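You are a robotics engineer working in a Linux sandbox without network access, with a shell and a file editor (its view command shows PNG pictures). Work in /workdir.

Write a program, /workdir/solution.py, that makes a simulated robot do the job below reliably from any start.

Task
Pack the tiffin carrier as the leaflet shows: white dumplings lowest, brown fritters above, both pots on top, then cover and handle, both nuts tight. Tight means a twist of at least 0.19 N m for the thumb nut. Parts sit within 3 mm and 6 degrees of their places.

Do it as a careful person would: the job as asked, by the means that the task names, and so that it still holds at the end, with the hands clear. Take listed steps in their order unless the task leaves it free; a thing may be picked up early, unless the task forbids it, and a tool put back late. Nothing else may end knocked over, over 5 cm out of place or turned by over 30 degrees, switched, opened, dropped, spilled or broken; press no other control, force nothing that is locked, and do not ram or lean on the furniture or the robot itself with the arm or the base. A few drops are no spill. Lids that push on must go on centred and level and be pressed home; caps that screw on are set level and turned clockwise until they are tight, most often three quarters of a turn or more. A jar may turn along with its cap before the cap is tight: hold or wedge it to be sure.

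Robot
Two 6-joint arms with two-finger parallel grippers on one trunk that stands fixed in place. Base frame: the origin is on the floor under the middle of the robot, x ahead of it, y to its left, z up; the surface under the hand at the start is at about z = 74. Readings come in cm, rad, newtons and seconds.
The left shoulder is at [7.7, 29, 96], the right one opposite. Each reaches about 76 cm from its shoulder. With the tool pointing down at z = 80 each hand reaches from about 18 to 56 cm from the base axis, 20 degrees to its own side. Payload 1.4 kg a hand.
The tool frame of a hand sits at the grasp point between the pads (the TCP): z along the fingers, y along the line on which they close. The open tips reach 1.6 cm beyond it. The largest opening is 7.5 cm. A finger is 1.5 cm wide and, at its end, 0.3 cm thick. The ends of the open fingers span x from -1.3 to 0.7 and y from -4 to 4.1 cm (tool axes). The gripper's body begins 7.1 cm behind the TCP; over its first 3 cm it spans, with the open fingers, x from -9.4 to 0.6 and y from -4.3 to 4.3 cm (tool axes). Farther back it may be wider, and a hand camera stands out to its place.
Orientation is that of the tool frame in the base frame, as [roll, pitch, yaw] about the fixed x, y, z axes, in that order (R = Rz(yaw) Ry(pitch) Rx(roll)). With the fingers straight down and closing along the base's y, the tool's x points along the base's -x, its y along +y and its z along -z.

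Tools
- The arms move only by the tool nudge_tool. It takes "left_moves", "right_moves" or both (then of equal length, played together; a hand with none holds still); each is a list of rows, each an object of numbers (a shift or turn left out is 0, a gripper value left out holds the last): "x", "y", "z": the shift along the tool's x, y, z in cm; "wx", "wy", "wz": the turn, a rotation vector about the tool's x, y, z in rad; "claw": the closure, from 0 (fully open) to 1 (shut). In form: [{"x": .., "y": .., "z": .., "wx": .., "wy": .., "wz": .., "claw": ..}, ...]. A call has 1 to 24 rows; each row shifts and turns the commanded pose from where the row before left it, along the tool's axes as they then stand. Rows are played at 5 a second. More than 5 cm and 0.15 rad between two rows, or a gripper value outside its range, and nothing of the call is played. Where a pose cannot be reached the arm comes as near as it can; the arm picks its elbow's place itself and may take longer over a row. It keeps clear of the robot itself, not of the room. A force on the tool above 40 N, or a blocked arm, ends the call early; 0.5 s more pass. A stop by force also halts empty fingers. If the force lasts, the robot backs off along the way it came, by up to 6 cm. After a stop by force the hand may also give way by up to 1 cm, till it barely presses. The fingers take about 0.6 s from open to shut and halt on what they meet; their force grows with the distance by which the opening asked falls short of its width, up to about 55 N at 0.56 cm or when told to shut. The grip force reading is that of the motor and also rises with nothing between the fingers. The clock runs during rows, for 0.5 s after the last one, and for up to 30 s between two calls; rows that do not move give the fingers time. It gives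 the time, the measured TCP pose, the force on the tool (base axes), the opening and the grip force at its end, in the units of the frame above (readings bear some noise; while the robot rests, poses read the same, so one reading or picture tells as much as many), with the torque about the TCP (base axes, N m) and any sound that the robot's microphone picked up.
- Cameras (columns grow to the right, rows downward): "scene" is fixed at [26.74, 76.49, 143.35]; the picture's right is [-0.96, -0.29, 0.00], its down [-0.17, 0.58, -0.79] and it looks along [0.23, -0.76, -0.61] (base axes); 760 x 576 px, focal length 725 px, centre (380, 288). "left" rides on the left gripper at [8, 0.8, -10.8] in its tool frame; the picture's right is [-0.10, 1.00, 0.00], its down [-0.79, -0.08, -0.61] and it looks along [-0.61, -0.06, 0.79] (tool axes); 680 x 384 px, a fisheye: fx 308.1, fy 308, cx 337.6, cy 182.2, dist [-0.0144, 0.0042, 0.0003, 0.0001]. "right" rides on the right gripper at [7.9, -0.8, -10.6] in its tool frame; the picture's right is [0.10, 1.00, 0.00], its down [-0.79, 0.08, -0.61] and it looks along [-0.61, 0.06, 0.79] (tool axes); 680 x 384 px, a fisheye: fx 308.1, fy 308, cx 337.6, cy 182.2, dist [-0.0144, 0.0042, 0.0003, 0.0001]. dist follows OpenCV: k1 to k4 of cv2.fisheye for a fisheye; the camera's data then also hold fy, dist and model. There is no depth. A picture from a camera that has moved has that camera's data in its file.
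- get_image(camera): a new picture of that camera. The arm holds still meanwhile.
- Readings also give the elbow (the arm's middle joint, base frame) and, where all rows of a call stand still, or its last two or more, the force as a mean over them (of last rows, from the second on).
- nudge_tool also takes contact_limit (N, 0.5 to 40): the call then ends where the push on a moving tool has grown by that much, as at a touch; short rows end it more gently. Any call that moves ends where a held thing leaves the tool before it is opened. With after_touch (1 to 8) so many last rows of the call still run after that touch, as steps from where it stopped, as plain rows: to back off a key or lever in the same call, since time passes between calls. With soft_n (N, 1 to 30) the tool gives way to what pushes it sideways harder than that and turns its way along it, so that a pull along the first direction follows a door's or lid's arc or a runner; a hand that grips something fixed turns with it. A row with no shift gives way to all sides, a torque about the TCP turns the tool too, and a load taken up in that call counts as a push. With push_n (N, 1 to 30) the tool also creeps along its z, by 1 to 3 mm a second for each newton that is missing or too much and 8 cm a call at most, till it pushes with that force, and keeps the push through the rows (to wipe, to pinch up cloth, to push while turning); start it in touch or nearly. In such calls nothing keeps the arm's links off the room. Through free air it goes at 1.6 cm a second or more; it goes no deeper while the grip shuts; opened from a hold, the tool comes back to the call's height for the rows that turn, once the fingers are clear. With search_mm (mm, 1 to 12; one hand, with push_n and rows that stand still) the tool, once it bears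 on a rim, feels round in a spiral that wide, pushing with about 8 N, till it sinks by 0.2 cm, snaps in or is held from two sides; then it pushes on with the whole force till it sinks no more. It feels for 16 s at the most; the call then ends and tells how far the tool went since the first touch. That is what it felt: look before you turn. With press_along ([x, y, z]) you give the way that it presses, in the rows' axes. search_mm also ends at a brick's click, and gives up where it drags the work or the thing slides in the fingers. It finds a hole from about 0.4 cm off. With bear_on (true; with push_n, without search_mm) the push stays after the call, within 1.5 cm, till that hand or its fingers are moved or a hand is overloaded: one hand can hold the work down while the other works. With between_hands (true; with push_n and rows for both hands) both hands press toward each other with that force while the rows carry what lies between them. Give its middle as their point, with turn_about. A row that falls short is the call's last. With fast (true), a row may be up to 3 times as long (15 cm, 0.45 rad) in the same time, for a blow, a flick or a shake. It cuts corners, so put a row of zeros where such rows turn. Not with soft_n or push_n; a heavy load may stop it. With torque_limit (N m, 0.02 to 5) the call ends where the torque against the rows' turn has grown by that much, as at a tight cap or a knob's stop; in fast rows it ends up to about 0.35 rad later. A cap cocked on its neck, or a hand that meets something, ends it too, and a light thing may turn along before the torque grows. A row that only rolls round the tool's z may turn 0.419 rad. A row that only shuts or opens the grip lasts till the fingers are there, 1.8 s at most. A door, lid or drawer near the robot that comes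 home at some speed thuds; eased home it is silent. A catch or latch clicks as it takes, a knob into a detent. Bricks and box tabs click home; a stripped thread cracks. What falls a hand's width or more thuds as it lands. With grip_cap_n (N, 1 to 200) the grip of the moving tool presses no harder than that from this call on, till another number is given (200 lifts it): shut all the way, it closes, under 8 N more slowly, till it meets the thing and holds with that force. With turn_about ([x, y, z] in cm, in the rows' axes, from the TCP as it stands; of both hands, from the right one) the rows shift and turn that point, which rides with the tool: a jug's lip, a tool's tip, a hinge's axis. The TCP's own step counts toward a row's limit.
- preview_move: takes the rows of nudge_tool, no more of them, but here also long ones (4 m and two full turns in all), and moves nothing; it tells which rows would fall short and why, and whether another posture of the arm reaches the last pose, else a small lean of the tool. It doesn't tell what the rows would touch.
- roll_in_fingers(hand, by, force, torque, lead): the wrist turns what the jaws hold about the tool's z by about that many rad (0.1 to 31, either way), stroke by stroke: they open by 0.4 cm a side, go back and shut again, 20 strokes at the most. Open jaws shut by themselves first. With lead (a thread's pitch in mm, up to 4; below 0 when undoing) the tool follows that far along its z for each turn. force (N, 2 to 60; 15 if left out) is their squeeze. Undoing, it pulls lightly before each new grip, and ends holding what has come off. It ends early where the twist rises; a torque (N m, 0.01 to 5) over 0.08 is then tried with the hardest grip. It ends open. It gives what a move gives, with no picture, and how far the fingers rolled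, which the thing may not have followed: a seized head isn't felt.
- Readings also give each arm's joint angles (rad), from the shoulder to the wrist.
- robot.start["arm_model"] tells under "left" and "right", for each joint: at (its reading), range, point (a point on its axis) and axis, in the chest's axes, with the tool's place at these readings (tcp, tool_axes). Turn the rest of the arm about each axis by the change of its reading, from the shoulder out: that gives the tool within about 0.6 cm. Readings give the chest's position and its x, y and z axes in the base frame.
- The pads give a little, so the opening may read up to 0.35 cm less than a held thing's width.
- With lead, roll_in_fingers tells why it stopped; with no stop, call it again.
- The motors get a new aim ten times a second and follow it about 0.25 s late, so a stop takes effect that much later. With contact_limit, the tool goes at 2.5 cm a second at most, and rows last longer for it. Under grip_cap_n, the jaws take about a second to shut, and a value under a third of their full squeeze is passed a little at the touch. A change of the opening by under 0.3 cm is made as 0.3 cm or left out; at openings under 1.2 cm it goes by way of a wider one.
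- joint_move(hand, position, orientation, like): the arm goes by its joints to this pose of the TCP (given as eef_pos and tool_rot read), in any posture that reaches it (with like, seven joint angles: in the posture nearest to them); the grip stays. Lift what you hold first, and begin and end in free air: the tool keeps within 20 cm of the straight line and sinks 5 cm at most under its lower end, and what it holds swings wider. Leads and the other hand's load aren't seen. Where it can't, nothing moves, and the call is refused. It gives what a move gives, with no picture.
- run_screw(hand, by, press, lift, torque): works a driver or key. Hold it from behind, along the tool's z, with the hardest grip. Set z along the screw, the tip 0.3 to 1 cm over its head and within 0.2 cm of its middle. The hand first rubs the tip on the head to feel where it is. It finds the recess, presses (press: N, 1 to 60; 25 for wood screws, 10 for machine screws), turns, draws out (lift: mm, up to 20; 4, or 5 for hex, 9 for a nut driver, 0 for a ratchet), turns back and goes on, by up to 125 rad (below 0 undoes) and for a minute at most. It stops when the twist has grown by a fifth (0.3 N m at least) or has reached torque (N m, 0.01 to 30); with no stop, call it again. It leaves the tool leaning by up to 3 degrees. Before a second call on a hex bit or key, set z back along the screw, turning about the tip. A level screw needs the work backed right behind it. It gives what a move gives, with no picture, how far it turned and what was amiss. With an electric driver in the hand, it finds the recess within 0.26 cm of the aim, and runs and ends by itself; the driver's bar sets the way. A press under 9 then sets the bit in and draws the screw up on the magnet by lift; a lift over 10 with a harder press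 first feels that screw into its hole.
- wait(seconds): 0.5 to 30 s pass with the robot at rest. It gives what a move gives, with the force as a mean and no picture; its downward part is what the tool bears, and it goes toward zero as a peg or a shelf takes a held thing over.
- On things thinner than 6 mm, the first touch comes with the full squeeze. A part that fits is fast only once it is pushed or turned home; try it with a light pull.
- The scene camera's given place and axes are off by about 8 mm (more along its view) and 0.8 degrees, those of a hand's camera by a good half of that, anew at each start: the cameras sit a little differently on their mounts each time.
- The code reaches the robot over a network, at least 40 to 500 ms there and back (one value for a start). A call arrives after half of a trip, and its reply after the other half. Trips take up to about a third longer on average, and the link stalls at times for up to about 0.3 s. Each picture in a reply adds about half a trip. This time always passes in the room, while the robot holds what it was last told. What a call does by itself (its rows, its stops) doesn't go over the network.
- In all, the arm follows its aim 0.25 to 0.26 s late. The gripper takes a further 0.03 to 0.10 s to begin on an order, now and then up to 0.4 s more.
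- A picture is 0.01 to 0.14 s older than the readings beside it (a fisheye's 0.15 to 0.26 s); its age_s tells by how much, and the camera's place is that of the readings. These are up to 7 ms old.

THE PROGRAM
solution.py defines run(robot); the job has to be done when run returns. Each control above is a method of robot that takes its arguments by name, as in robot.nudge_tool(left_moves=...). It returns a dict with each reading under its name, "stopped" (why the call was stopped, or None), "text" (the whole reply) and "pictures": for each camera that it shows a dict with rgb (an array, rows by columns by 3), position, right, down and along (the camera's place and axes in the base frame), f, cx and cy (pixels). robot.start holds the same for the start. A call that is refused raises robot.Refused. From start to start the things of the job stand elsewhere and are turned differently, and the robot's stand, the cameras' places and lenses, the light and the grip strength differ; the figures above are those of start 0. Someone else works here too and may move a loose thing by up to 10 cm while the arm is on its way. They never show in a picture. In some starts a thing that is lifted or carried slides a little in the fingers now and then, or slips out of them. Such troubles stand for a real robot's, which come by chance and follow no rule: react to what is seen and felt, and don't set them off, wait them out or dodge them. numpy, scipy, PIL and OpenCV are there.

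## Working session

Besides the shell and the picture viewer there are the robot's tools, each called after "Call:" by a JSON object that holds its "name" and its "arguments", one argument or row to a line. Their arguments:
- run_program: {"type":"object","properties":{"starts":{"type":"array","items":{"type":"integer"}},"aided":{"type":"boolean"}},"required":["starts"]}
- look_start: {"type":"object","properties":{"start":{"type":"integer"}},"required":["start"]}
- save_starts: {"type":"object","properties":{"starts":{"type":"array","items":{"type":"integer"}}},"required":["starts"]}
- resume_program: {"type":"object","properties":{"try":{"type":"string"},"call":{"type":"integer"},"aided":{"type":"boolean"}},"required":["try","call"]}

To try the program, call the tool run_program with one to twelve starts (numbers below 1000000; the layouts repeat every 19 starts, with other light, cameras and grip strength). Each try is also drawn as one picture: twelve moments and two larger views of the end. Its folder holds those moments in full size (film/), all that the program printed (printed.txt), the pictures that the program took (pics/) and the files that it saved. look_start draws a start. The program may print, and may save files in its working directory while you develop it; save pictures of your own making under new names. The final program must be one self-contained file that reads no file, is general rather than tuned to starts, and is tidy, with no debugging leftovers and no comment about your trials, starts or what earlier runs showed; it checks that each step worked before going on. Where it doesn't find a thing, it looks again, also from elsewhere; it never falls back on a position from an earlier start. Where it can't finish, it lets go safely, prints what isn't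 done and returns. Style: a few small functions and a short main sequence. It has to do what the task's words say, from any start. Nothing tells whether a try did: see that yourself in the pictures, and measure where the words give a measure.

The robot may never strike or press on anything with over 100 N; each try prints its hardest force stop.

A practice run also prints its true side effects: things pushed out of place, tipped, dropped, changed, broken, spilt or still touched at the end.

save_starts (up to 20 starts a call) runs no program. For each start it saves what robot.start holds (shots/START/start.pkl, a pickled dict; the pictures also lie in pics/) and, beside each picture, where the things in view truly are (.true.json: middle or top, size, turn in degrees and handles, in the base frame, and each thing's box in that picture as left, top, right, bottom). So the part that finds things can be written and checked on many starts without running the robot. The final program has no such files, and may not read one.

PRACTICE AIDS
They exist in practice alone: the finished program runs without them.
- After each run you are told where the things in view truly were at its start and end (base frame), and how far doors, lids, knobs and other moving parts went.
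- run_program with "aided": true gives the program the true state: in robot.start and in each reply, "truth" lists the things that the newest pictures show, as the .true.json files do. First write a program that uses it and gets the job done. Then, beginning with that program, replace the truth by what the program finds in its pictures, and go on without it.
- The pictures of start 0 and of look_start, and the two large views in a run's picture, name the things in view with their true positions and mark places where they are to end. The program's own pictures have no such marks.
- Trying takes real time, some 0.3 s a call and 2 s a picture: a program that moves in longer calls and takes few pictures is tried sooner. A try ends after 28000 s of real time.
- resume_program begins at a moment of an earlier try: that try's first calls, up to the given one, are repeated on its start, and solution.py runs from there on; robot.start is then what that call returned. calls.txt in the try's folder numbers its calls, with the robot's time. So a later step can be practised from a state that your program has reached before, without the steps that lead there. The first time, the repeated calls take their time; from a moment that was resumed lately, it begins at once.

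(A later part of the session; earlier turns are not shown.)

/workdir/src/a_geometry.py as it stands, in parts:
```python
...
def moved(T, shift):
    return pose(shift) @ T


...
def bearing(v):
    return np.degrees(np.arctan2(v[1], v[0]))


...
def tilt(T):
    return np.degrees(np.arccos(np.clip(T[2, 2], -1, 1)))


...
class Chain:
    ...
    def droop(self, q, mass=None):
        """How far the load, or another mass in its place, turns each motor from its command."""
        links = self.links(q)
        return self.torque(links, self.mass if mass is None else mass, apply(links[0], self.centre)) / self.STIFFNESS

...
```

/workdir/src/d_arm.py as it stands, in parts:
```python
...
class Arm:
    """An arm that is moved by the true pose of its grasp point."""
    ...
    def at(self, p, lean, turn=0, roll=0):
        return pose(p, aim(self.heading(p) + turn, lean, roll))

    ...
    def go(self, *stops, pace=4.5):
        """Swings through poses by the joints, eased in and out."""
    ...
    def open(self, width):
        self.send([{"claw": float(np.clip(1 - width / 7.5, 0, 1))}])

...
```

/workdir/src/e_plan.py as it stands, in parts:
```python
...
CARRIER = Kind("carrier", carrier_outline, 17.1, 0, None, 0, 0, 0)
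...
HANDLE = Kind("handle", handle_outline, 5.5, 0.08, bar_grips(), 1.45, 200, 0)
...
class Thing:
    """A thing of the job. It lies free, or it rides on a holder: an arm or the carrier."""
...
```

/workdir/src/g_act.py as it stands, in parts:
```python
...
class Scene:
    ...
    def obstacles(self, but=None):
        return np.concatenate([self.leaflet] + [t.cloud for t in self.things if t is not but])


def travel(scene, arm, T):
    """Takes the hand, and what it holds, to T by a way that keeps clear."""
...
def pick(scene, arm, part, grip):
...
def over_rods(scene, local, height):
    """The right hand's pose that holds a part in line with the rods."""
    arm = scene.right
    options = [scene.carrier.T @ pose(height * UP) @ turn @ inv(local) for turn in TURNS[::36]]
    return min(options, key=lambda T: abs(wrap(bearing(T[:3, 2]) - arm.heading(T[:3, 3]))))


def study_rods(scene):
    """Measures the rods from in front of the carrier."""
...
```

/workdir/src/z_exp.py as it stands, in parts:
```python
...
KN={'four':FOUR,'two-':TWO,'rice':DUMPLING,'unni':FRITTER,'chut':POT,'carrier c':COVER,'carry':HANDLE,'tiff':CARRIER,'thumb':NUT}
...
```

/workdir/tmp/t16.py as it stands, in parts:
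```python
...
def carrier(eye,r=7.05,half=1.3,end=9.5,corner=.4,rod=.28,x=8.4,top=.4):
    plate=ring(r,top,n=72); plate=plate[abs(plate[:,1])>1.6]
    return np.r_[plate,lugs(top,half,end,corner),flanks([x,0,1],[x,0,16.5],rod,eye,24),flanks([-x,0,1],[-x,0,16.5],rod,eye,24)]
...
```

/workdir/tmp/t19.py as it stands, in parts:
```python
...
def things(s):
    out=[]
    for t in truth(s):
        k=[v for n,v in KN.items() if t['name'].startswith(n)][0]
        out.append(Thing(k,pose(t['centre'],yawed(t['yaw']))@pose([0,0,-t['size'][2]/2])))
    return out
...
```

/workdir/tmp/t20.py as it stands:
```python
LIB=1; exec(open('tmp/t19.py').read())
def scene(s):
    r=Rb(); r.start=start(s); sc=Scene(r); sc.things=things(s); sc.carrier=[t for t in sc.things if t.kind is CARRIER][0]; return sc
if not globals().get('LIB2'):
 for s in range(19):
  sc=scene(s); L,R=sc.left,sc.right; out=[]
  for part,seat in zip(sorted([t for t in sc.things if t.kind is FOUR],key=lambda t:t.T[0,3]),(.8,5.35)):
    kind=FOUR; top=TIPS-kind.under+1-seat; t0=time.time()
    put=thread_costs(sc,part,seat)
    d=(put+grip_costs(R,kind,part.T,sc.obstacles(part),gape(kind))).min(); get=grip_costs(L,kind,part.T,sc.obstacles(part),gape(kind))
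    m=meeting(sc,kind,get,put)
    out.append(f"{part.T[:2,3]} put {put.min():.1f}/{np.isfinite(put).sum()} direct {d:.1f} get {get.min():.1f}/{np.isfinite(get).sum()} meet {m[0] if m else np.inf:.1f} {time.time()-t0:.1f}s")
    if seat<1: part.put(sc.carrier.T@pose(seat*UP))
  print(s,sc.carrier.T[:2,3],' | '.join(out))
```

Call:
{"name": "resume_program", "arguments": {
  "try": "019_start0",
  "call": 160,
  "aided": true
}}

```text
start 0: the program ran to its end; ended at 273 s after 28 calls; force stops 0; side effects: carrier handle is still touched; picture: runs/023_start0/film.png
truly, at the start (base frame, cm): tiffin carrier middle [65.3, -10.2, 82.5], turned -83.0 degrees; four-well tier middle [70.2, 28.3, 77.4], turned -128.0 degrees; rice dumpling middle [50.7, 2.0, 76.4], turned 171.0 degrees; rice dumpling middle [48.7, -6.4, 76.4], turned -90.0 degrees; rice dumpling middle [51.7, -13.1, 76.4], turned 3.0 degrees; rice dumpling middle [48.7, -19.2, 76.4], turned -90.0 degrees; four-well tier middle [46.2, 24.5, 77.5], turned -86.0 degrees; unniyappam fritter middle [39.7, 1.5, 76.4], turned 55.0 degrees; unniyappam fritter middle [42.3, -6.4, 76.4], turned -90.0 degrees; unniyappam fritter middle [42.3, -12.8, 76.4], turned -90.0 degrees; unniyappam fritter middle [39.7, -18.2, 76.4], turned 85.0 degrees; two-well tier middle [67.1, -50.5, 77.5], turned -131.0 degrees; chutney pot middle [68.8, 9.4, 77.0], turned -74.0 degrees; chutney pot middle [58.3, 5.4, 76.5], turned -28.0 degrees; carrier cover middle [42.8, -45.3, 76.4], turned 105.0 degrees; carrying handle middle [60.1, -30.3, 78.0], turned 0.0 degrees
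truly, at the end (base frame, cm): tiffin carrier middle [65.2, -9.9, 82.5], turned -86.0 degrees; four-well tier middle [65.1, -9.9, 81.7], turned 94.0 degrees; rice dumpling middle [50.7, 2.0, 76.4], turned 171.0 degrees; rice dumpling middle [48.7, -6.4, 76.4], turned -90.0 degrees; rice dumpling middle [51.7, -13.1, 76.4], turned 3.0 degrees; rice dumpling middle [48.7, -19.2, 76.4], turned -90.0 degrees; four-well tier middle [65.1, -9.9, 77.1], turned -85.0 degrees; unniyappam fritter middle [39.7, 1.5, 76.4], turned 55.0 degrees; unniyappam fritter middle [42.3, -6.4, 76.4], turned -90.0 degrees; unniyappam fritter middle [42.3, -12.8, 76.4], turned -90.0 degrees; unniyappam fritter middle [39.7, -18.2, 76.4], turned 85.0 degrees; two-well tier middle [65.2, -9.9, 86.3], turned -85.0 degrees; chutney pot middle [68.8, 9.4, 77.0], turned -74.0 degrees; chutney pot middle [58.3, 5.4, 76.5], turned -28.0 degrees; carrier cover middle [65.2, -10.0, 89.8], turned 94.0 degrees; carrying handle middle [48.0, -20.0, 93.2], turned 59.0 degrees
```

```bash
cd /workdir && cat runs/023_start0/out.txt | cut -c1-200
```

```text
snap 0 call 3 pick right [ 58.61 -29.07  85.78] w 3.84 [('carrying ', [60.1, -30.3, 78.0], 0.0, 0)]
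   refit handle [ 60.2  -30.22  75.12] by [ 0.1   0.08 -0.08 -0.53 -0.31 -0.88] 0.68
   width 1.5
snap 1 call 10 check_hold right [ 59.79 -30.17  83.53] w 1.5 [('carrying ', [60.1, -30.4, 81.5], -1.0, 1)]
   hold handle [ 60.41 -30.27  78.66] 0.5 by [-0.1  -0.06 -0.2   0.06  0.34 -0.1 ] 0.76
snap 2 call 12 main right [ 59.8  -30.17  83.54] w 1.5 [('carrying ', [60.2, -30.4, 81.6], -1.0, 1)]
snap 3 call 14 main right [ 59.8  -30.17  83.56] w 1.5 [('carrying ', [60.2, -30.4, 81.6], -1.0, 0)]
snap 4 call 16 main right [ 54.73 -30.56  85.15] w 1.5 [('carrying ', [55.1, -30.7, 83.1], -1.0, 1)]
[ 0.04  0.49 -0.08]
snap 5 call 18 main right [ 49.92 -30.28  89.17] w 1.5 [('carrying ', [50.3, -30.5, 87.2], -1.0, 1)]
[0.07 0.02 0.21]
snap 6 call 20 main right [ 47.68 -25.18  92.88] w 1.5 [('carrying ', [48.1, -25.4, 90.9], 0.0, 1)]
[-0.23  0.45  0.31]
snap 7 call 22 main right [ 47.76 -20.32  95.5 ] w 1.5 [('carrying ', [48.2, -20.5, 93.6], -1.0, 1)]
[ 0.25 -0.32 -0.05]
snap 8 call 24 main right [ 47.73 -20.16  95.2 ] w 1.5 [('carrying ', [48.1, -20.1, 93.2], 19.0, 0)]
snap 9 call 26 main right [ 47.79 -20.21  95.23] w 1.5 [('carrying ', [48.2, -20.1, 93.2], 39.0, 0)]
snap 10 call 28 main right [ 47.77 -20.33  95.16] w 1.5 [('carrying ', [48.0, -20.0, 93.2], 59.0, 1)]
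```

```bash
cd /workdir && cat > tmp/fake.py <<'E'
LIB=LIB2=1; exec(open('tmp/t20.py').read())
class Fake:
    def __init__(s,st): s.start=st; s.n=0; s.rows=0; s.hook=None
def fake_play(A,angles,pace):
    for a,b in zip([A.aimed]+angles,angles):
        for q in np.linspace(a,b,3)[1:]:
            A.q=q+A.chain.droop(q); A.swing=A.q[0]
            if HOOK: HOOK(A)
    A.aimed=angles[-1]
HOOK=None
Arm.play=fake_play
def _open(A,w): A.width=w
Arm.open=_open; Arm.shut=lambda A,f:None; Arm.look=lambda A:None
refit=lambda *a,**k:None
def check_hold(arm,part): arm.width=part.kind.width
sight_rods=lambda *a,**k:True
E
cat > tmp/t23.py <<'E'
exec(open('tmp/fake.py').read())
sc=scene(0); L,R=sc.left,sc.right
D,E=pickle.load(open('runs/019_start0/s4.pkl','rb')); K={k.name:k for k in KN.values()}
sc.things=[Thing(K[n],T) for n,T,h in D]
for t,(n,T,h) in zip(sc.things,D): t.holder=None if h is None else sc.things[h]
sc.carrier=[t for t in sc.things if t.kind is CARRIER][0]; part=[t for t in sc.things if t.kind is HANDLE][0]
L.go(L.at([24,42,100],15)); study_rods(sc); pick(sc,R,part,HANDLE.grips[63,8])
tree=cKDTree(sc.obstacles(part))
def HOOK(A): print(part.T[:3,3],round(bearing(part.T[:3,0])),round(tilt(part.T)),tree.query(part.cloud)[0].min().round(1),end=' | ')
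front = -sc.carrier.T[:3, 1] * np.sign(sc.carrier.T[0, 1])
travel(sc,R,moved(over_rods(sc,part.local,19.6),10*front))
E
python3 tmp/t23.py
```

```text
[ 59.78 -30.27  79.68] 0 0 9.1 | [ 59.48 -30.25  80.19] 0 0 9.1 | [ 59.12 -30.24  80.78] 0 0 9.3 | [ 58.75 -30.22  81.37] 0 0 9.3 | [ 58.31 -30.2   82.02] 0 0 9.3 | [ 57.86 -30.19  82.67] 0 0 9.4 | [ 57.34 -30.19  83.38] 0 0 9.5 | [ 56.81 -30.19  84.08] 0 0 9.7 | [ 56.19 -30.19  84.83] 0 0 9.9 | [ 55.56 -30.21  85.56] 0 0 10.0 | [ 54.85 -30.23  86.34] 0 0 10.1 | [ 54.12 -30.26  87.09] 0 0 10.3 | [ 54.   -29.79  87.42] 3 1 9.5 | [ 53.88 -29.32  87.76] 5 2 8.8 | [ 53.79 -28.8   88.1 ] 8 3 7.9 | [ 53.7  -28.28  88.45] 11 4 7.1 | [ 53.6  -27.74  88.83] 14 5 6.4 | [ 53.5  -27.2   89.22] 17 6 5.7 | [ 53.39 -26.64  89.63] 20 7 5.1 | [ 53.29 -26.09  90.05] 24 8 4.7 | [ 53.18 -25.51  90.49] 27 8 4.4 | [ 53.07 -24.94  90.93] 31 9 3.9 | [ 52.96 -24.35  91.4 ] 34 9 3.4 | [ 52.84 -23.76  91.87] 38 10 3.0 | [ 52.72 -23.16  92.36] 41 10 3.0 | [ 52.59 -22.56  92.86] 45 10 3.1 | [ 52.47 -21.95  93.36] 48 10 3.4 | [ 52.33 -21.34  93.88] 52 10 3.9 | [ 52.19 -20.72  94.41] 55 10 4.5 | [ 52.05 -20.1   94.94] 59 10 5.1 | [ 51.9  -19.49  95.48] 62 9 5.8 | [ 51.74 -18.87  96.03] 66 9 6.5 | [ 51.58 -18.28  96.58] 69 8 7.3 | [ 51.41 -17.67  97.14] 72 7 8.1 | [ 51.23 -17.07  97.7 ] 76 7 9.0 | [ 51.04 -16.45  98.26] 79 6 9.9 | [ 50.84 -15.86  98.81] 82 5 10.8 | [ 50.63 -15.26  99.38] 85 4 11.7 | [ 50.42 -14.68  99.93] 88 3 12.5 | [ 50.2  -14.1  100.49] 91 2 13.3 | [ 50.01 -13.57 100.98] 93 1 14.0 | [ 49.81 -13.03 101.47] 96 0 14.7 | [ 50.48 -12.79 100.7 ] 96 0 13.7 | [ 51.14 -12.55  99.91] 96 0 12.7 | [ 51.72 -12.34  99.17] 96 0 11.8 | [ 52.29 -12.13  98.41] 96 0 10.8 | [ 52.79 -11.94  97.72] 96 0 10.0 | [ 53.28 -11.76  97.01] 96 0 9.2 | [ 53.7  -11.6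   96.36] 96 0 8.4 | [ 54.11 -11.45  95.71] 96 0 7.7 | [ 54.47 -11.31  95.13] 96 0 7.0 | [ 54.81 -11.18  94.55] 96 0 6.4 | [ 55.1  -11.07  94.04] 96 0 5.8 | [ 55.38 -10.96  93.53] 96 0 5.2 | 
```

```bash
cd /workdir; ls; ls src tmp | head -100; wc -l src/*.py; cat tmp/mk.sh
```

```text
old
pics
runs
shots
solution.py
src
start0
tmp
src:
a_geometry.py
b_edges.py
c_calib.py
d_arm.py
e_plan.py
g_act.py
z_exp.py

tmp:
ba.py
ba2.py
ba3.py
cal0.pkl
dev.py
err0.pkl
fake.py
leaf.png
lib.py
meas.py
mk.py
mk.sh
nuts.png
sc0.png
sc1.png
sc2.png
sc3.png
sc4.png
sheet.png
sheet.py
t1.py
t10.py
t11.py
t12.py
t13.py
t14.py
t15.py
t16.py
t17.py
t18.py
t19.py
t2.py
t20.py
t21.py
t22.py
t23.py
t3.py
t4.py
t5.py
t6.py
t7.py
t8.py
t9.py
tune.py
vs.py
x10.py
x5.py
x6.py
x7.py
x8.py
x9.py
  241 src/a_geometry.py
  170 src/b_edges.py
  106 src/c_calib.py
  118 src/d_arm.py
  160 src/e_plan.py
  243 src/g_act.py
   72 src/z_exp.py
 1110 total
#!/bin/bash
cd /workdir; cat src/[a-y]_*.py src/z_exp.py tmp/lib.py tmp/$1.py > solution.py; python3 -m py_compile solution.py; rm -rf __pycache__
```

```bash
cd /workdir; cat src/a_geometry.py src/b_edges.py
```

```text
"""Packs the three-tier tiffin carrier. Lengths are in cm, in the robot's base frame."""
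import cv2
import numpy as np
from scipy.spatial import cKDTree
from scipy.spatial.transform import Rotation

UP = np.array([0.0, 0.0, 1.0])
ROD = 8.4       # from the carrier's middle to each rod


# ---------------------------------------------------------------- geometry

def rot(v):
    return cv2.Rodrigues(np.asarray(v, float))[0]


def rotvec(R):
    return Rotation.from_matrix(R).as_rotvec()


def norm(v):
    return np.linalg.norm(v, axis=-1)


def unit(v):
    return np.asarray(v, float) / (norm(v)[..., None] + 1e-12)


def pose(p=(0, 0, 0), R=np.eye(3)):
    T = np.eye(4)
    T[:3, :3], T[:3, 3] = R, p
    return T


def inv(T):
    return pose(-T[:3, :3].T @ T[:3, 3], T[:3, :3].T)


def apply(T, p):
    return np.asarray(p, float) @ T[:3, :3].T + T[:3, 3]


def step(x):
    """The pose that a shift and a rotation vector stand for."""
    return pose(x[:3], rot(x[3:]))


def twist(T):
    return np.r_[T[:3, 3], rotvec(T[:3, :3])]


def moved(T, shift):
    return pose(shift) @ T


def squared_up(M):
    u, _, vt = np.linalg.svd(M)
    return u @ vt


def yawed(degrees):
    return rot(UP * np.radians(degrees))


def toward(degrees):
    return yawed(degrees)[:, 0]


def bearing(v):
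    return np.degrees(np.arctan2(v[1], v[0]))


def wrap(degrees, period=360):
    return (degrees + period / 2) % period - period / 2


def tilt(T):
    return np.degrees(np.arccos(np.clip(T[2, 2], -1, 1)))


def aim(heading, lean, roll=0.0):
    """Tool axes: the fingers lean from straight down toward a heading and are then rolled."""
    return yawed(heading) @ rot([0, -np.radians(lean), 0]) @ np.diag([-1.0, 1, -1]) @ yawed(roll)


class Chain:
    """An arm's kinematics, with the errors that lie between its motors and its hand."""

    JOINTS = [0, 1, 3, 4, 5, 6]
    FLEX = np.radians([0.04, 0.04, 0.04, 0.4, 0.4, 0.4])    # per N m
    PLAY = np.radians(0.1)
    STIFFNESS = np.array([80, 80, 80, 10, 10, 10.0])        # of the motors, N m per rad
    TIP = np.array([0.03, 0.05, -0.2])                      # the pads' middle in the tool frame

    def __init__(self, start, side):
        model = start["arm_model"][side]
        chest = pose(start["chest position"], squared_up(np.array(start["chest axes"]).T))
        self.at = np.array(model["at"])[self.JOINTS]
        self.limits = np.array(model["range"])[self.JOINTS]
        self.points = apply(chest, np.array(model["point"])[self.JOINTS])
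        self.axes = unit(np.array(model["axis"])[self.JOINTS] @ chest[:3, :3].T)
        self.home = chest @ pose(model["tcp"], squared_up(np.array(model["tool_axes"]).T))
        self.base = self.points[0]
        self.camera = inv(read_pose(start, side)) @ camera_pose(start["pictures"][side])
        self.errors = np.zeros(15)      # joint offsets, shift of the base, camera mount
        self.level = np.eye(4)          # sets the arm's own frame upright on the table
        self.mass, self.centre = 0.0, np.zeros(3)   # of the load: kg, and its place in the tool frame

    def links(self, q):
        """The tool's pose, and a point on each joint's axis and its direction."""
        R, t, points, axes = np.eye(3), np.zeros(3), [], []
        for p, a, angle in zip(self.points, self.axes, q - self.at):
            points.append(R @ p + t)
            axes.append(R @ a)
            R = R @ rot(a * angle)
            t = points[-1] - R @ p
        return pose(t, R) @ self.home, np.array(points), np.array(axes)

    def fk(self, q):
        return self.links(q)[0]

    def ik(self, T, q=None):
        """The motor angles at which the tool reads T, or None."""
        if q is None:
            swing = np.radians(bearing(T[:3, 3] - self.base)) * self.axes[0][2]
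            q = np.array([swing, 0.7, 1.2, 0.5, 1.57, 0.0])
        weight = np.array([1, 1, 1, 20, 20, 20.0])
        for _ in range(30):
            now, points, axes = self.links(q)
            miss = weight * np.r_[T[:3, 3] - now[:3, 3], rotvec(T[:3, :3] @ now[:3, :3].T)]
            if np.abs(miss).max() < 0.003:
                return q
            J = np.c_[np.cross(axes, now[:3, 3] - points), axes].T * weight[:, None]
            change = np.linalg.solve(J.T @ J + 0.05 * np.eye(6), J.T @ miss)
            q = np.clip(q + change / max(1, np.abs(change).max() / 0.5), *self.limits.T)
        return None

    @staticmethod
    def torque(links, mass, place, last=5):
        """The torque of a weight on each joint."""
        return -0.0981 * mass * (np.cross(place - links[1], UP) * links[2]).sum(1) * (np.arange(6) <= last)

    def sag(self, q):
        """How far the arm's weight and its load bend each joint beyond its motor."""
        T, points, _ = links = self.links(q)
        weights = [(1.2, points[1:3].mean(0), 1), (1.0, points[2:4].mean(0), 2), (0.5, points[4], 3),
                   (0.9, apply(T, [-4, 0, -12])), (self.mass, apply(T, self.centre))]
        torque = sum(self.torque(links, *weight) for weight in weights)
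        return self.FLEX * torque + self.PLAY * np.tanh(torque / 0.02)

    def droop(self, q, mass=None):
        """How far the load, or another mass in its place, turns each motor from its command."""
        links = self.links(q)
        return self.torque(links, self.mass if mass is None else mass, apply(links[0], self.centre)) / self.STIFFNESS

    def flange(self, bent):
        return self.level @ moved(self.fk(bent + self.errors[:6]), self.errors[6:9])

    def hand(self, bent):
        """The true pose of the grasp point at these link angles."""
        return self.flange(bent) @ pose(Chain.TIP)

    def eye(self, bent):
        """The true pose of the hand's camera, and how it follows the joints and the errors."""
        T, points, axes = self.links(bent + self.errors[:6])
        T = T @ self.camera @ step(self.errors[9:])
        R = T[:3, :3]
        joints = np.c_[np.cross(axes, T[:3, 3] - points) @ R, axes @ R].T
        return self.level @ moved(T, self.errors[6:9]), np.c_[joints, np.r_[R.T, np.zeros((3, 3))], np.eye(6)]

    def motors(self, T, near=None):
        """The motor angles that bring the true grasp point to T, or None."""
        q = self.ik(moved(inv(self.level) @ T @ pose(-Chain.TIP), -self.errors[6:9]),
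                    None if near is None else near + self.errors[:6])
        if q is None:
            return None
        q = q - self.errors[:6]
        q = q - self.sag(q)
        return q if np.all((q > self.limits[:, 0]) & (q < self.limits[:, 1])) else None


def read_pose(reply, side):
    return pose(reply[side + "_eef_pos"], Rotation.from_euler("xyz", reply[side + "_tool_rot"]).as_matrix())


def camera_pose(picture):
    return pose(picture["position"], squared_up(np.array([picture[k] for k in ("right", "down", "along")]).T))


class View:
    """A picture of a hand's fisheye camera, and where it was taken from."""

    def __init__(self, picture, chain, bent, opening):
        self.rgb, self.chain, self.bent, self.opening = picture["rgb"], chain, bent, opening
        self.f, self.centre, self.k = picture["f"], np.array([picture["cx"], picture["cy"]]), picture["dist"]
        self.slack = np.zeros(6)
        self.update()
        self.mask = self.clear()
        lab = cv2.cvtColor(cv2.GaussianBlur(self.rgb.astype(np.float32) / 255, (0, 0), 0.6), cv2.COLOR_RGB2Lab)
        self.tones = np.dstack([lab[..., 0], 1.5 * cv2.GaussianBlur(lab[..., 1:], (0, 0), 0.6)])

    def update(self):
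        self.T, self.jacobian = self.chain.eye(self.bent + self.slack)
        self.hand = self.chain.hand(self.bent + self.slack)

    def bend(self, angle):
        k, s = self.k, angle * angle
        return angle * (1 + s * (k[0] + s * (k[1] + s * (k[2] + s * k[3]))))

    def lens(self, p):
        r = np.hypot(p[..., 0], p[..., 1]) + 1e-9
        return self.centre + p[..., :2] * (self.f * self.bend(np.arctan2(r, p[..., 2])) / r)[..., None]

    def pixel(self, p):
        return self.lens(apply(inv(self.T), p))

    def ray(self, pixel):
        d = (np.asarray(pixel, float) - self.centre) / self.f
        r = norm(d) + 1e-9
        angle = r
        for _ in range(4):
            angle = angle + r - self.bend(angle)
        d = np.concatenate([d * (np.sin(angle) / r)[..., None], np.cos(angle)[..., None]], -1)
        return d @ self.T[:3, :3].T

    def on_level(self, pixel, z):
        d = self.ray(pixel)
        return self.T[:3, 3] + d * ((z - self.T[2, 3]) / d[..., 2])[..., None]

    def clear(self):
        """Mask of the pixels that show the room, not the hand."""
        mask = np.zeros(self.rgb.shape[:2], np.uint8)
        cv2.circle(mask, tuple(self.centre.round().astype(int)), int(1.07 * self.f), 1, -1)
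        y = self.opening / 2
        solids = [[(0.7, s * (y - 0.1), 1.7), (0.7, s * (y + 0.4), 1.7), (-0.6, s * (y - 0.1), 1.7),
                   (0.7, s * (y + 2.3), -3.6), (0.7, s * (y + 2.3), -8), (-8, s * (y - 0.1), -8)] for s in (1, -1)]
        solids.append([(x, y, z) for x in (0.7, -2) for y in (-4.6, 0, 4.6) for z in (-4.8, -12)])
        for solid in solids:
            corners = self.pixel(apply(self.hand, solid))
            cv2.fillConvexPoly(mask, cv2.convexHull(corners.round().astype(np.int32)), 0)
        return mask


# ---------------------------------------------------------------- outlines of the things
# An outline has one row a point: place, tangent, and the sign of its edge (0: either way).

def ring(r, z, at=(0, 0), n=48, arc=(0, 360), sign=0):
    a = np.radians(arc[0] + (np.arange(n) + 0.5) / n * (arc[1] - arc[0]))
    out = np.c_[np.cos(a), np.sin(a), 0 * a]
    return np.c_[[*at, z] + r * out, np.cross(UP, out), np.full(n, sign)]


def stroke(a, b, n=4, sign=0):
    a, b = np.array(a, float), np.array(b, float)
    return np.c_[a + (np.arange(n)[:, None] + 0.5) / n * (b - a), np.tile(unit(b - a), (n, 1)), np.full(n, sign)]


def facing(outline, eye, slope=0.0):
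    """The part of a level outline whose outer side, rising inward by a slope, is turned to the eye."""
    normal = np.cross(outline[:, 3:6], UP) + slope * UP
    return outline[(normal * unit(eye - outline[:, :3])).sum(1) > 0.05]


def flanks(a, b, r, eye, n=4, sign=0):
    """The two edges of a round bar."""
    lines = np.r_[stroke(a, b, n, sign), stroke(b, a, n, sign)]
    sight = np.cross(lines[:, 3:6], eye - lines[:, :3])
    slant = np.minimum(r / norm(sight), 1)[:, None]
    lines[:, :3] += r * (np.sqrt(1 - slant ** 2) * unit(sight) + slant * unit(np.cross(sight, lines[:, 3:6])))
    return lines


def both(outline):
    """An outline, and the same turned half round."""
    return np.r_[outline, outline * [-1, -1, 1, -1, -1, 1, 1]]


def past(outline, eye, r, low, high):
    """The part of an outline that a tube round the z axis does not hide."""
    p, d = outline[:, :3], eye - outline[:, :3]
    a, b, c = (d[:, :2] ** 2).sum(1), (p[:, :2] * d[:, :2]).sum(1), (p[:, :2] ** 2).sum(1) - r * r
    root = np.sqrt(np.maximum(b * b - a * c, 0))
    t = np.array([-b - root, -b + root]) / a
    z = p[:, 2] + t * d[:, 2]
    return outline[~((root > 0) & (t > 0) & (t < 1) & (z > low) & (z < high)).any(0)]


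def lugs(z, half=1.12, end=9.53, corner=1.0):
    x = end - corner
    return both(np.r_[stroke([7.2, -half, z], [x, -half, z]), stroke([x, half, z], [7.2, half, z]),
                      ring(corner, z, (x, corner - half), 4, (-90, 0)), ring(corner, z, (x, half - corner), 4, (0, 90)),
                      stroke([end, -0.4, z], [end, 0.4, z], 2)])


def eyelets(top, low, eye):
    return np.r_[lugs(top), facing(lugs(low), eye), both(ring(0.35, top, (ROD, 0), 12))]


def clipped(outline):
    """A disc's edge without the stretches where its lugs join it."""
    return outline[abs(outline[:, 1]) > 1.5]


def tier_outline(eye):
    return np.r_[ring(6.76, 4.55, n=72), facing(ring(7.08, 4.36, n=72), eye, 1), facing(ring(7, 0.05, n=72), eye),
                 flanks([0, 0, 0.4], [0, 0, 4.2], 6.99, eye, 6), past(eyelets(3.72, 3.33, eye), eye, 7.05, 0, 4.55)]


def rods_outline(eye, low=1.0):
    return np.concatenate([flanks([x, 0, low], [x, 0, 16.7], 0.27, eye, int(34 - 2 * low)) for x in (ROD, -ROD)])


def carrier_outline(eye):
    return np.r_[clipped(ring(7.06, 0.6, n=72)), lugs(0.6, 1.27, 9.52, 0.8), rods_outline(eye)]


def cover_outline(eye):
    return np.r_[clipped(ring(7.03, 0.45, n=72)), eyelets(0.4, 0, eye), ring(1.06, 2.3, n=16),
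                 facing(ring(1.06, 1.25, n=16), eye), flanks([0, 0, 1.4], [0, 0, 2.2], 1.06, eye, 2)]


def handle_outline(eye):
    foot = np.r_[stroke([3.6, -1.6, 0.28], [6.7, -1.6, 0.28]), stroke([6.7, 1.6, 0.28], [3.6, 1.6, 0.28]),
                 stroke([3.6, 1.6, 0.28], [3.6, -1.6, 0.28])]
    return np.r_[eyelets(0.3, 0, eye), both(foot), flanks([-2.6, 0, 4.7], [2.6, 0, 4.7], 0.74, eye, 10),
                 flanks([4.4, 0, 0.6], [4.4, 0, 2.8], 0.37, eye), flanks([-4.4, 0, 0.6], [-4.4, 0, 2.8], 0.37, eye)]


def drum(r, low, high, eye, n=32):
    ends = [ring(r, z, n=n) if open_to_view else facing(ring(r, z, n=n), eye)
            for z, open_to_view in ((high, eye[2] > high), (low, eye[2] < low))]
    return np.concatenate(ends + [flanks([0, 0, low], [0, 0, high], r, eye, 2)])


def pot_outline(eye):
    return np.r_[drum(2.44, 2.7, 3.57, eye), facing(ring(2.35, 0.1, n=16), eye), flanks([0, 0, 0.2], [0, 0, 2.4], 2.35, eye)]


def nut_outline(eye):
    return np.r_[drum(1.28, 0.6, 1.6, eye, 24), ring(0.27, 1.6, n=8)]


def ball_outline(eye):
    sight = eye - [0, 0, 1.65]
    slant = 1.75 / norm(sight)
    R = Rotation.align_vectors([sight], [UP])[0].as_matrix()
    o = ring(1.75 * np.sqrt(1 - slant ** 2), 1.75 * slant, n=40)
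    return np.c_[o[:, :3] @ R.T + [0, 0, 1.65], o[:, 3:6] @ R.T, o[:, 6]]


# ---------------------------------------------------------------- fitting outlines to edges

def sample(image, pixel):
    flat = pixel.reshape(-1, pixel.shape[-2], 2).astype(np.float32)
    return cv2.remap(image, flat, None, cv2.INTER_LINEAR).reshape(pixel.shape[:-1] + image.shape[2:])


def edges(view, points, tangents, signs, reach):
    """For points of an outline: pixel, normal, offset of the best edge along it, and its strength.

    A sign of +1 asks for an edge that is brighter on the outline's left side, seen from the camera."""
    at = view.pixel(points)
    along = unit(view.pixel(points + 0.01 * tangents) - at)
    normal = np.c_[along[:, 1], -along[:, 0]]
    steps = np.arange(-reach - 1, reach + 1.01, 0.5)
    line = at[:, None] + steps[:, None] * normal[:, None]
    profile = sum(sample(view.tones, line + k * along[:, None]) for k in (-1, 0, 1)) / 3
    slope = profile[:, 2:] - profile[:, :-2]
    power = np.where(signs[:, None] == 0, norm(slope), np.maximum(0, slope[..., 0] * signs[:, None]))
    middle, offsets = power[:, 1:-1], steps[2:-2]
    peaks = (middle >= power[:, :-2]) & (middle >= power[:, 2:])
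    best = (peaks * np.sqrt(middle) * np.exp(-(offsets / reach) ** 2)).argmax(1)
    a, b, c = (power[np.arange(len(at)), best + k] for k in (0, 1, 2))
    offset = offsets[best] + 0.5 * np.clip((a - c) / (2 * (a - 2 * b + c) - 1e-6), -0.5, 0.5)
    return at, normal, offset, b * peaks[np.arange(len(at)), best]


def trace(shape, T, view, reach):
    """Offsets of the edges near an outline at T, their strengths, and how they follow the pose."""
    o = shape(apply(inv(T), view.T[:3, 3]))
    points = apply(T, o[:, :3])
    at, normal, offset, strength = edges(view, points, o[:, 3:6] @ T[:3, :3].T, o[:, 6], reach)
    slope = np.stack([((view.pixel(points + 1e-3 * e) - at) * normal).sum(1) / 1e-3 for e in T[:3, :3].T], 1)
    shown = sample(view.mask, at[None])[0] == 1
    return offset[shown], strength[shown], np.c_[slope, np.cross(o[:, :3], slope)][shown]


def fit(shape, guess, views, spread, reaches=(8, 5, 3, 2, 2), start=np.zeros(6)):
    """The pose that lays an outline on the views' edges, and the share of it that finds one.

    The spread tells how far it may lie from the guess: along its axes in cm, then about them in degrees."""
    spread = np.r_[spread[:3], np.radians(spread[3:])]
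    T, prior = guess @ step(start * spread), spread ** -2.0
    for reach in reaches:
        offset, strength, J = map(np.concatenate, zip(*(trace(shape, T, view, reach) for view in views)))
        x, away = np.zeros(6), twist(inv(guess) @ T)
        for _ in range(6):
            weight = np.clip(strength / 4 - 0.3, 0, 1) / (1 + ((offset - J @ x) / (0.3 * reach)) ** 2) * 4 / reach ** 2
            x = np.linalg.solve(J.T @ (J * weight[:, None]) + np.diag(prior), J.T @ (weight * offset) - prior * away)
        T = T @ step(x)
    return T, ((abs(offset - J @ x) < 1) & (strength > 2.5)).sum() / max(len(offset), 20)


def search(shape, guess, views, spread, enough=0.75, tries=16):
    """The best of fits from several starts."""
    found = []
    for start in np.r_[np.zeros((1, 6)), np.random.default_rng(0).normal(size=(tries - 1, 6))]:
        found.append(fit(shape, guess, views, spread, (12, 8, 5, 3, 2, 2), start))
        if found[-1][1] > enough:
            break
    return max(found, key=lambda f: f[1])
```

```bash
cd /workdir; cat src/c_calib.py src/d_arm.py
```

```text
# ---------------------------------------------------------------- calibration on the leaflet

class Landmarks:
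    """Points of the leaflet's print. They tell where a hand's camera truly is."""

    SLACK = np.radians([0.06, 0.04, 0.04, 0.08, 0.12, 0.12])
    ERRORS = np.r_[np.radians([0.3, 0.5, 0.7, 3, 2, 3]), [1.2] * 3, [0.8] * 3, np.radians([0.6] * 3)]
    CELL = 0.12

    def __init__(self, foot):
        slope = np.array([0.5, 0, 0.866])
        self.sheet = pose(foot + [0, 34, 0] - 3 * slope, np.c_[[0, -1, 0], slope, np.cross([0, -1, 0], slope)])
        self.sift = cv2.SIFT_create(contrastThreshold=0.02)
        self.flat, self.looks, self.points = np.zeros((0, 2)), np.zeros((0, 128), np.float32), np.zeros((0, 3))
        self.seen = []      # view, indices of points, pixels

    def features(self, view):
        """Places on the sheet, pixels and descriptors, from the picture as seen square on."""
        u, v = np.meshgrid(np.arange(0, 68, self.CELL), np.arange(0, 38, self.CELL))
        pixel = view.pixel(apply(self.sheet, np.stack([u, v, 0 * u], -1))).astype(np.float32)
        image = cv2.remap(cv2.cvtColor(view.rgb, cv2.COLOR_RGB2GRAY), pixel, None, cv2.INTER_CUBIC)
        clear = cv2.remap(view.clear(), pixel, None, cv2.INTER_NEAREST)
        keys = list({k.pt: k for k in self.sift.detect(image, cv2.erode(clear, np.ones((7, 7))))
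                     if k.size < 14}.values())
        for k in keys:
            k.angle = 0
        keys, looks = self.sift.compute(image, keys)
        flat = (np.array([k.pt for k in keys]).reshape(-1, 2) - 0.25) * self.CELL
        return flat, view.pixel(apply(self.sheet, np.c_[flat, 0 * flat[:, 0]])), looks

    def distances(self, looks):
        squares = (looks ** 2).sum(1)[:, None] + (self.looks ** 2).sum(1) - 2 * looks @ self.looks.T
        return np.sqrt(np.maximum(squares, 0))

    def link(self, view, flat, pixel, looks):
        """Ties a view's features to those of the views before it."""
        new = np.ones(len(flat), bool)
        if self.seen:
            far = self.distances(looks)
            best = far.argmin(1)
            rival = np.where(norm(self.flat[best][:, None] - self.flat) < 0.4, 1e4, far).min(1)
            good = np.flatnonzero((far.min(1) < np.minimum(230, 0.8 * rival))
                                  & (far.argmin(0)[best] == np.arange(len(flat))))
            H, kept = cv2.findHomography(flat[good], self.flat[best[good]], cv2.RANSAC, 0.25) \
                if len(good) >= 12 else (None, None)
            if H is None or kept.sum() < 12:
                return
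            good = good[kept.ravel() > 0]
            self.seen.append((view, best[good], pixel[good]))
            flat, new[good] = cv2.perspectiveTransform(flat[None], H)[0], False
        if len(self.flat) < 2500:
            self.seen.append((view, len(self.flat) + np.arange(new.sum()), pixel[new]))
            self.flat, self.looks = np.r_[self.flat, flat[new]], np.r_[self.looks, looks[new]]

    def learn(self, views):
        found = [(v, *self.features(v)) for v in views]
        for view, flat, pixel, looks in sorted(found, key=lambda f: -len(f[1])):
            if len(flat) >= 20:
                self.link(view, flat, pixel, looks)
        keep = np.bincount(np.concatenate([i for _, i, _ in self.seen])) >= 3
        self.seen = [(v, (np.cumsum(keep) - 1)[i[keep[i]]], p[keep[i]]) for v, i, p in self.seen]
        self.looks, self.flat = self.looks[keep], self.flat[keep]
        self.points = apply(self.sheet, np.c_[self.flat, 0 * self.flat[:, 0]])

    @staticmethod
    def misses(view, points, pixel, reach):
        """Weighted pixel errors, and how they follow the camera's pose and the points."""
        local = apply(inv(view.T), points)
        at = view.lens(local)
        D = np.stack([(view.lens(local + 1e-4 * e) - at) / 1e-4 for e in np.eye(3)], -1)
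        weight = 1 / np.sqrt(1 + (norm(pixel - at) / reach) ** 2)[:, None] / 0.5
        D = D * weight[..., None]
        return (pixel - at) * weight, np.concatenate([-D, np.cross(D, local[:, None])], -1), D @ view.T[:3, :3].T

    def adjust(self, views, reaches):
        """Bundle adjustment of the arms' errors, each view's slack and the points."""
        chains = list({id(v.chain): v.chain for v in views}.values())
        first = 15 * len(chains)
        prior = np.r_[np.tile(self.ERRORS, len(chains)), np.tile(self.SLACK, len(views))] ** -2.0
        for reach in reaches:
            x = np.concatenate([c.errors for c in chains] + [v.slack for v in views])
            A, a = np.diag(prior), -prior * x
            B = np.zeros((len(x), len(self.points), 3))
            C, c = np.tile(np.eye(3) * 1e-2, (len(self.points), 1, 1)), np.zeros((len(self.points), 3))
            for view, i, pixel in self.seen:
                miss, by_pose, by_point = self.misses(view, self.points[i], pixel, reach)
                J = by_pose @ np.c_[view.jacobian, view.jacobian[:, :6]]
                own = np.r_[15 * chains.index(view.chain) + np.arange(15),
                            first + 6 * views.index(view) + np.arange(6)]
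                A[np.ix_(own, own)] += np.einsum("nij,nik->jk", J, J)
                a[own] += np.einsum("nij,ni->j", J, miss)
                B[np.ix_(own, i)] += np.einsum("nij,nik->jnk", J, by_point)
                C[i] += np.einsum("nij,nik->njk", by_point, by_point)
                c[i] += np.einsum("nij,ni->nj", by_point, miss)
            C = np.linalg.inv(C)
            BC = np.einsum("apk,pkl->apl", B, C).reshape(len(x), -1)
            change = np.linalg.solve(A - BC @ B.reshape(len(x), -1).T, a - BC @ c.ravel())
            self.points += np.einsum("pkl,pl->pk", C, c - np.einsum("apk,a->pk", B, change))
            x += change
            for k, chain in enumerate(chains):
                chain.errors = x[15 * k:15 * k + 15]
            for k, view in enumerate(views):
                view.slack = x[first + 6 * k:first + 6 * k + 6]
                view.update()


# ---------------------------------------------------------------- moving an arm

class Trouble(Exception):
    """A step did not work; it may be tried again."""


def between(A, B, share):
    return A @ step(twist(inv(A) @ B) * share)


class Arm:
    """An arm that is moved by the true pose of its grasp point."""

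    def __init__(self, robot, side):
        self.robot, self.side, self.chain = robot, side, Chain(robot.start, side)
        self.swing = self.chain.at[0]
        self.take(robot.start)
        self.aimed = self.q

    def take(self, reply):
        angles = np.array(reply[self.side + "_joint angles"])[Chain.JOINTS]
        q = self.chain.ik(read_pose(reply, self.side), angles)
        self.q = angles if q is None else q
        self.swing = np.clip(self.swing, self.q[0] - Chain.PLAY, self.q[0] + Chain.PLAY)
        self.width, self.reply = reply[self.side + "_gripper_width"], reply

    @property
    def bent(self):
        return np.r_[self.swing, (self.q + self.chain.sag(self.q))[1:]]

    @property
    def T(self):
        return self.chain.hand(self.bent)

    @property
    def lag(self):
        """How far the motors trail their command, by friction or by what the hand touches."""
        return self.aimed + self.chain.droop(self.q) - self.q

    def heading(self, p):
        return bearing(p - self.chain.base)

    def at(self, p, lean, turn=0, roll=0):
        return pose(p, aim(self.heading(p) + turn, lean, roll))

    def motors(self, T, near=None):
        q = self.chain.motors(T, near)
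        if q is None:
            raise Trouble(f"the {self.side} arm does not reach {T[:3, 3].round(1)}")
        return q

    def send(self, rows, **options):
        reply = self.robot.nudge_tool(**{self.side + "_moves": rows}, **options)
        self.take(reply)
        if reply["stopped"] or "out of reach" in reply["text"]:
            self.aimed = self.q
            raise Trouble(reply["stopped"] or f"the {self.side} arm fell short")

    def play(self, angles, pace):
        """Commands motor angles one after the other, with straight rows between them."""
        poses = [self.chain.fk(self.aimed)]
        for A, B in zip([self.aimed] + angles, angles):
            A, B = self.chain.fk(A), self.chain.fk(B)
            way = twist(inv(A) @ B)
            n = int(max(norm(way[:3]) / pace, norm(way[3:]) / 0.14)) + 1
            poses += [between(A, B, k / n) for k in range(1, n + 1)]
        rows = [dict(zip(("x", "y", "z", "wx", "wy", "wz"), twist(inv(A) @ B).tolist())) for A, B in zip(poses, poses[1:])]
        self.aimed = angles[-1]
        for k in range(0, len(rows), 24):
            self.send(rows[k:k + 24])

    def go(self, *stops, pace=4.5):
        """Swings through poses by the joints, eased in and out."""
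        stops = np.array([self.aimed] + [q - self.chain.droop(q) for q in map(self.motors, stops)])
        fine = np.concatenate([np.linspace(a, b, 12, endpoint=False) for a, b in zip(stops, stops[1:])] + [stops[-1:]])
        poses = [self.chain.fk(q) for q in fine]
        steps = np.array([twist(inv(A) @ B) for A, B in zip(poses, poses[1:])])
        way = np.r_[0, np.cumsum(np.maximum(norm(steps[:, :3]) / pace, norm(steps[:, 3:]) / 0.135) + 1e-6)]
        shares = np.linspace(0, 1, int(1.35 * way[-1]) + 2)[1:]
        shares = way[-1] * (0.5 * shares + 0.25 * (1 - np.cos(np.pi * shares)))
        self.play(list(np.array([np.interp(shares, way, q) for q in fine.T]).T), 4.8)

    def line(self, *stops, lag=0, pace=1.5):
        """Moves through poses in straight lines, with the command ahead by a lag."""
        offset = self.q - self.motors(self.T, self.q)
        angles = [self.motors(T, self.q) + offset for T in stops]
        self.play([q - self.chain.droop(q) + lag for q in angles], pace)

    def settle(self, T, within=0.08, tries=5, play=0.15):
        """Works off what friction leaves between the hand and T; the height may be off by some play."""
        for _ in range(tries):
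            goal = moved(T, UP * np.clip(self.T[2, 3] - T[2, 3], -play, play))
            miss = twist(inv(self.T) @ goal)
            if max(norm(miss[:3]), 8 * norm(miss[3:])) < within:
                break
            self.line(goal, lag=np.clip(self.lag, -0.025, 0.025))

    def bear(self, mass, centre=np.zeros(3)):
        """Takes up a load, or gives it off, where the hand is."""
        change, self.chain.mass, self.chain.centre = abs(mass - self.chain.mass), mass, centre
        if change > 0.03:
            self.play([self.q - self.chain.droop(self.q)], 0.8)

    def push(self, force):
        """The lag with which the hand presses straight down on its load."""
        return self.chain.droop(self.q, force / 9.81)

    def open(self, width):
        self.send([{"claw": float(np.clip(1 - width / 7.5, 0, 1))}])

    def shut(self, force):
        self.send([{"claw": 1.0}], grip_cap_n=force)

    def look(self):
        picture = self.robot.get_image(camera=self.side)["pictures"][self.side]
        return View(picture, self.chain, self.bent, self.width)
```

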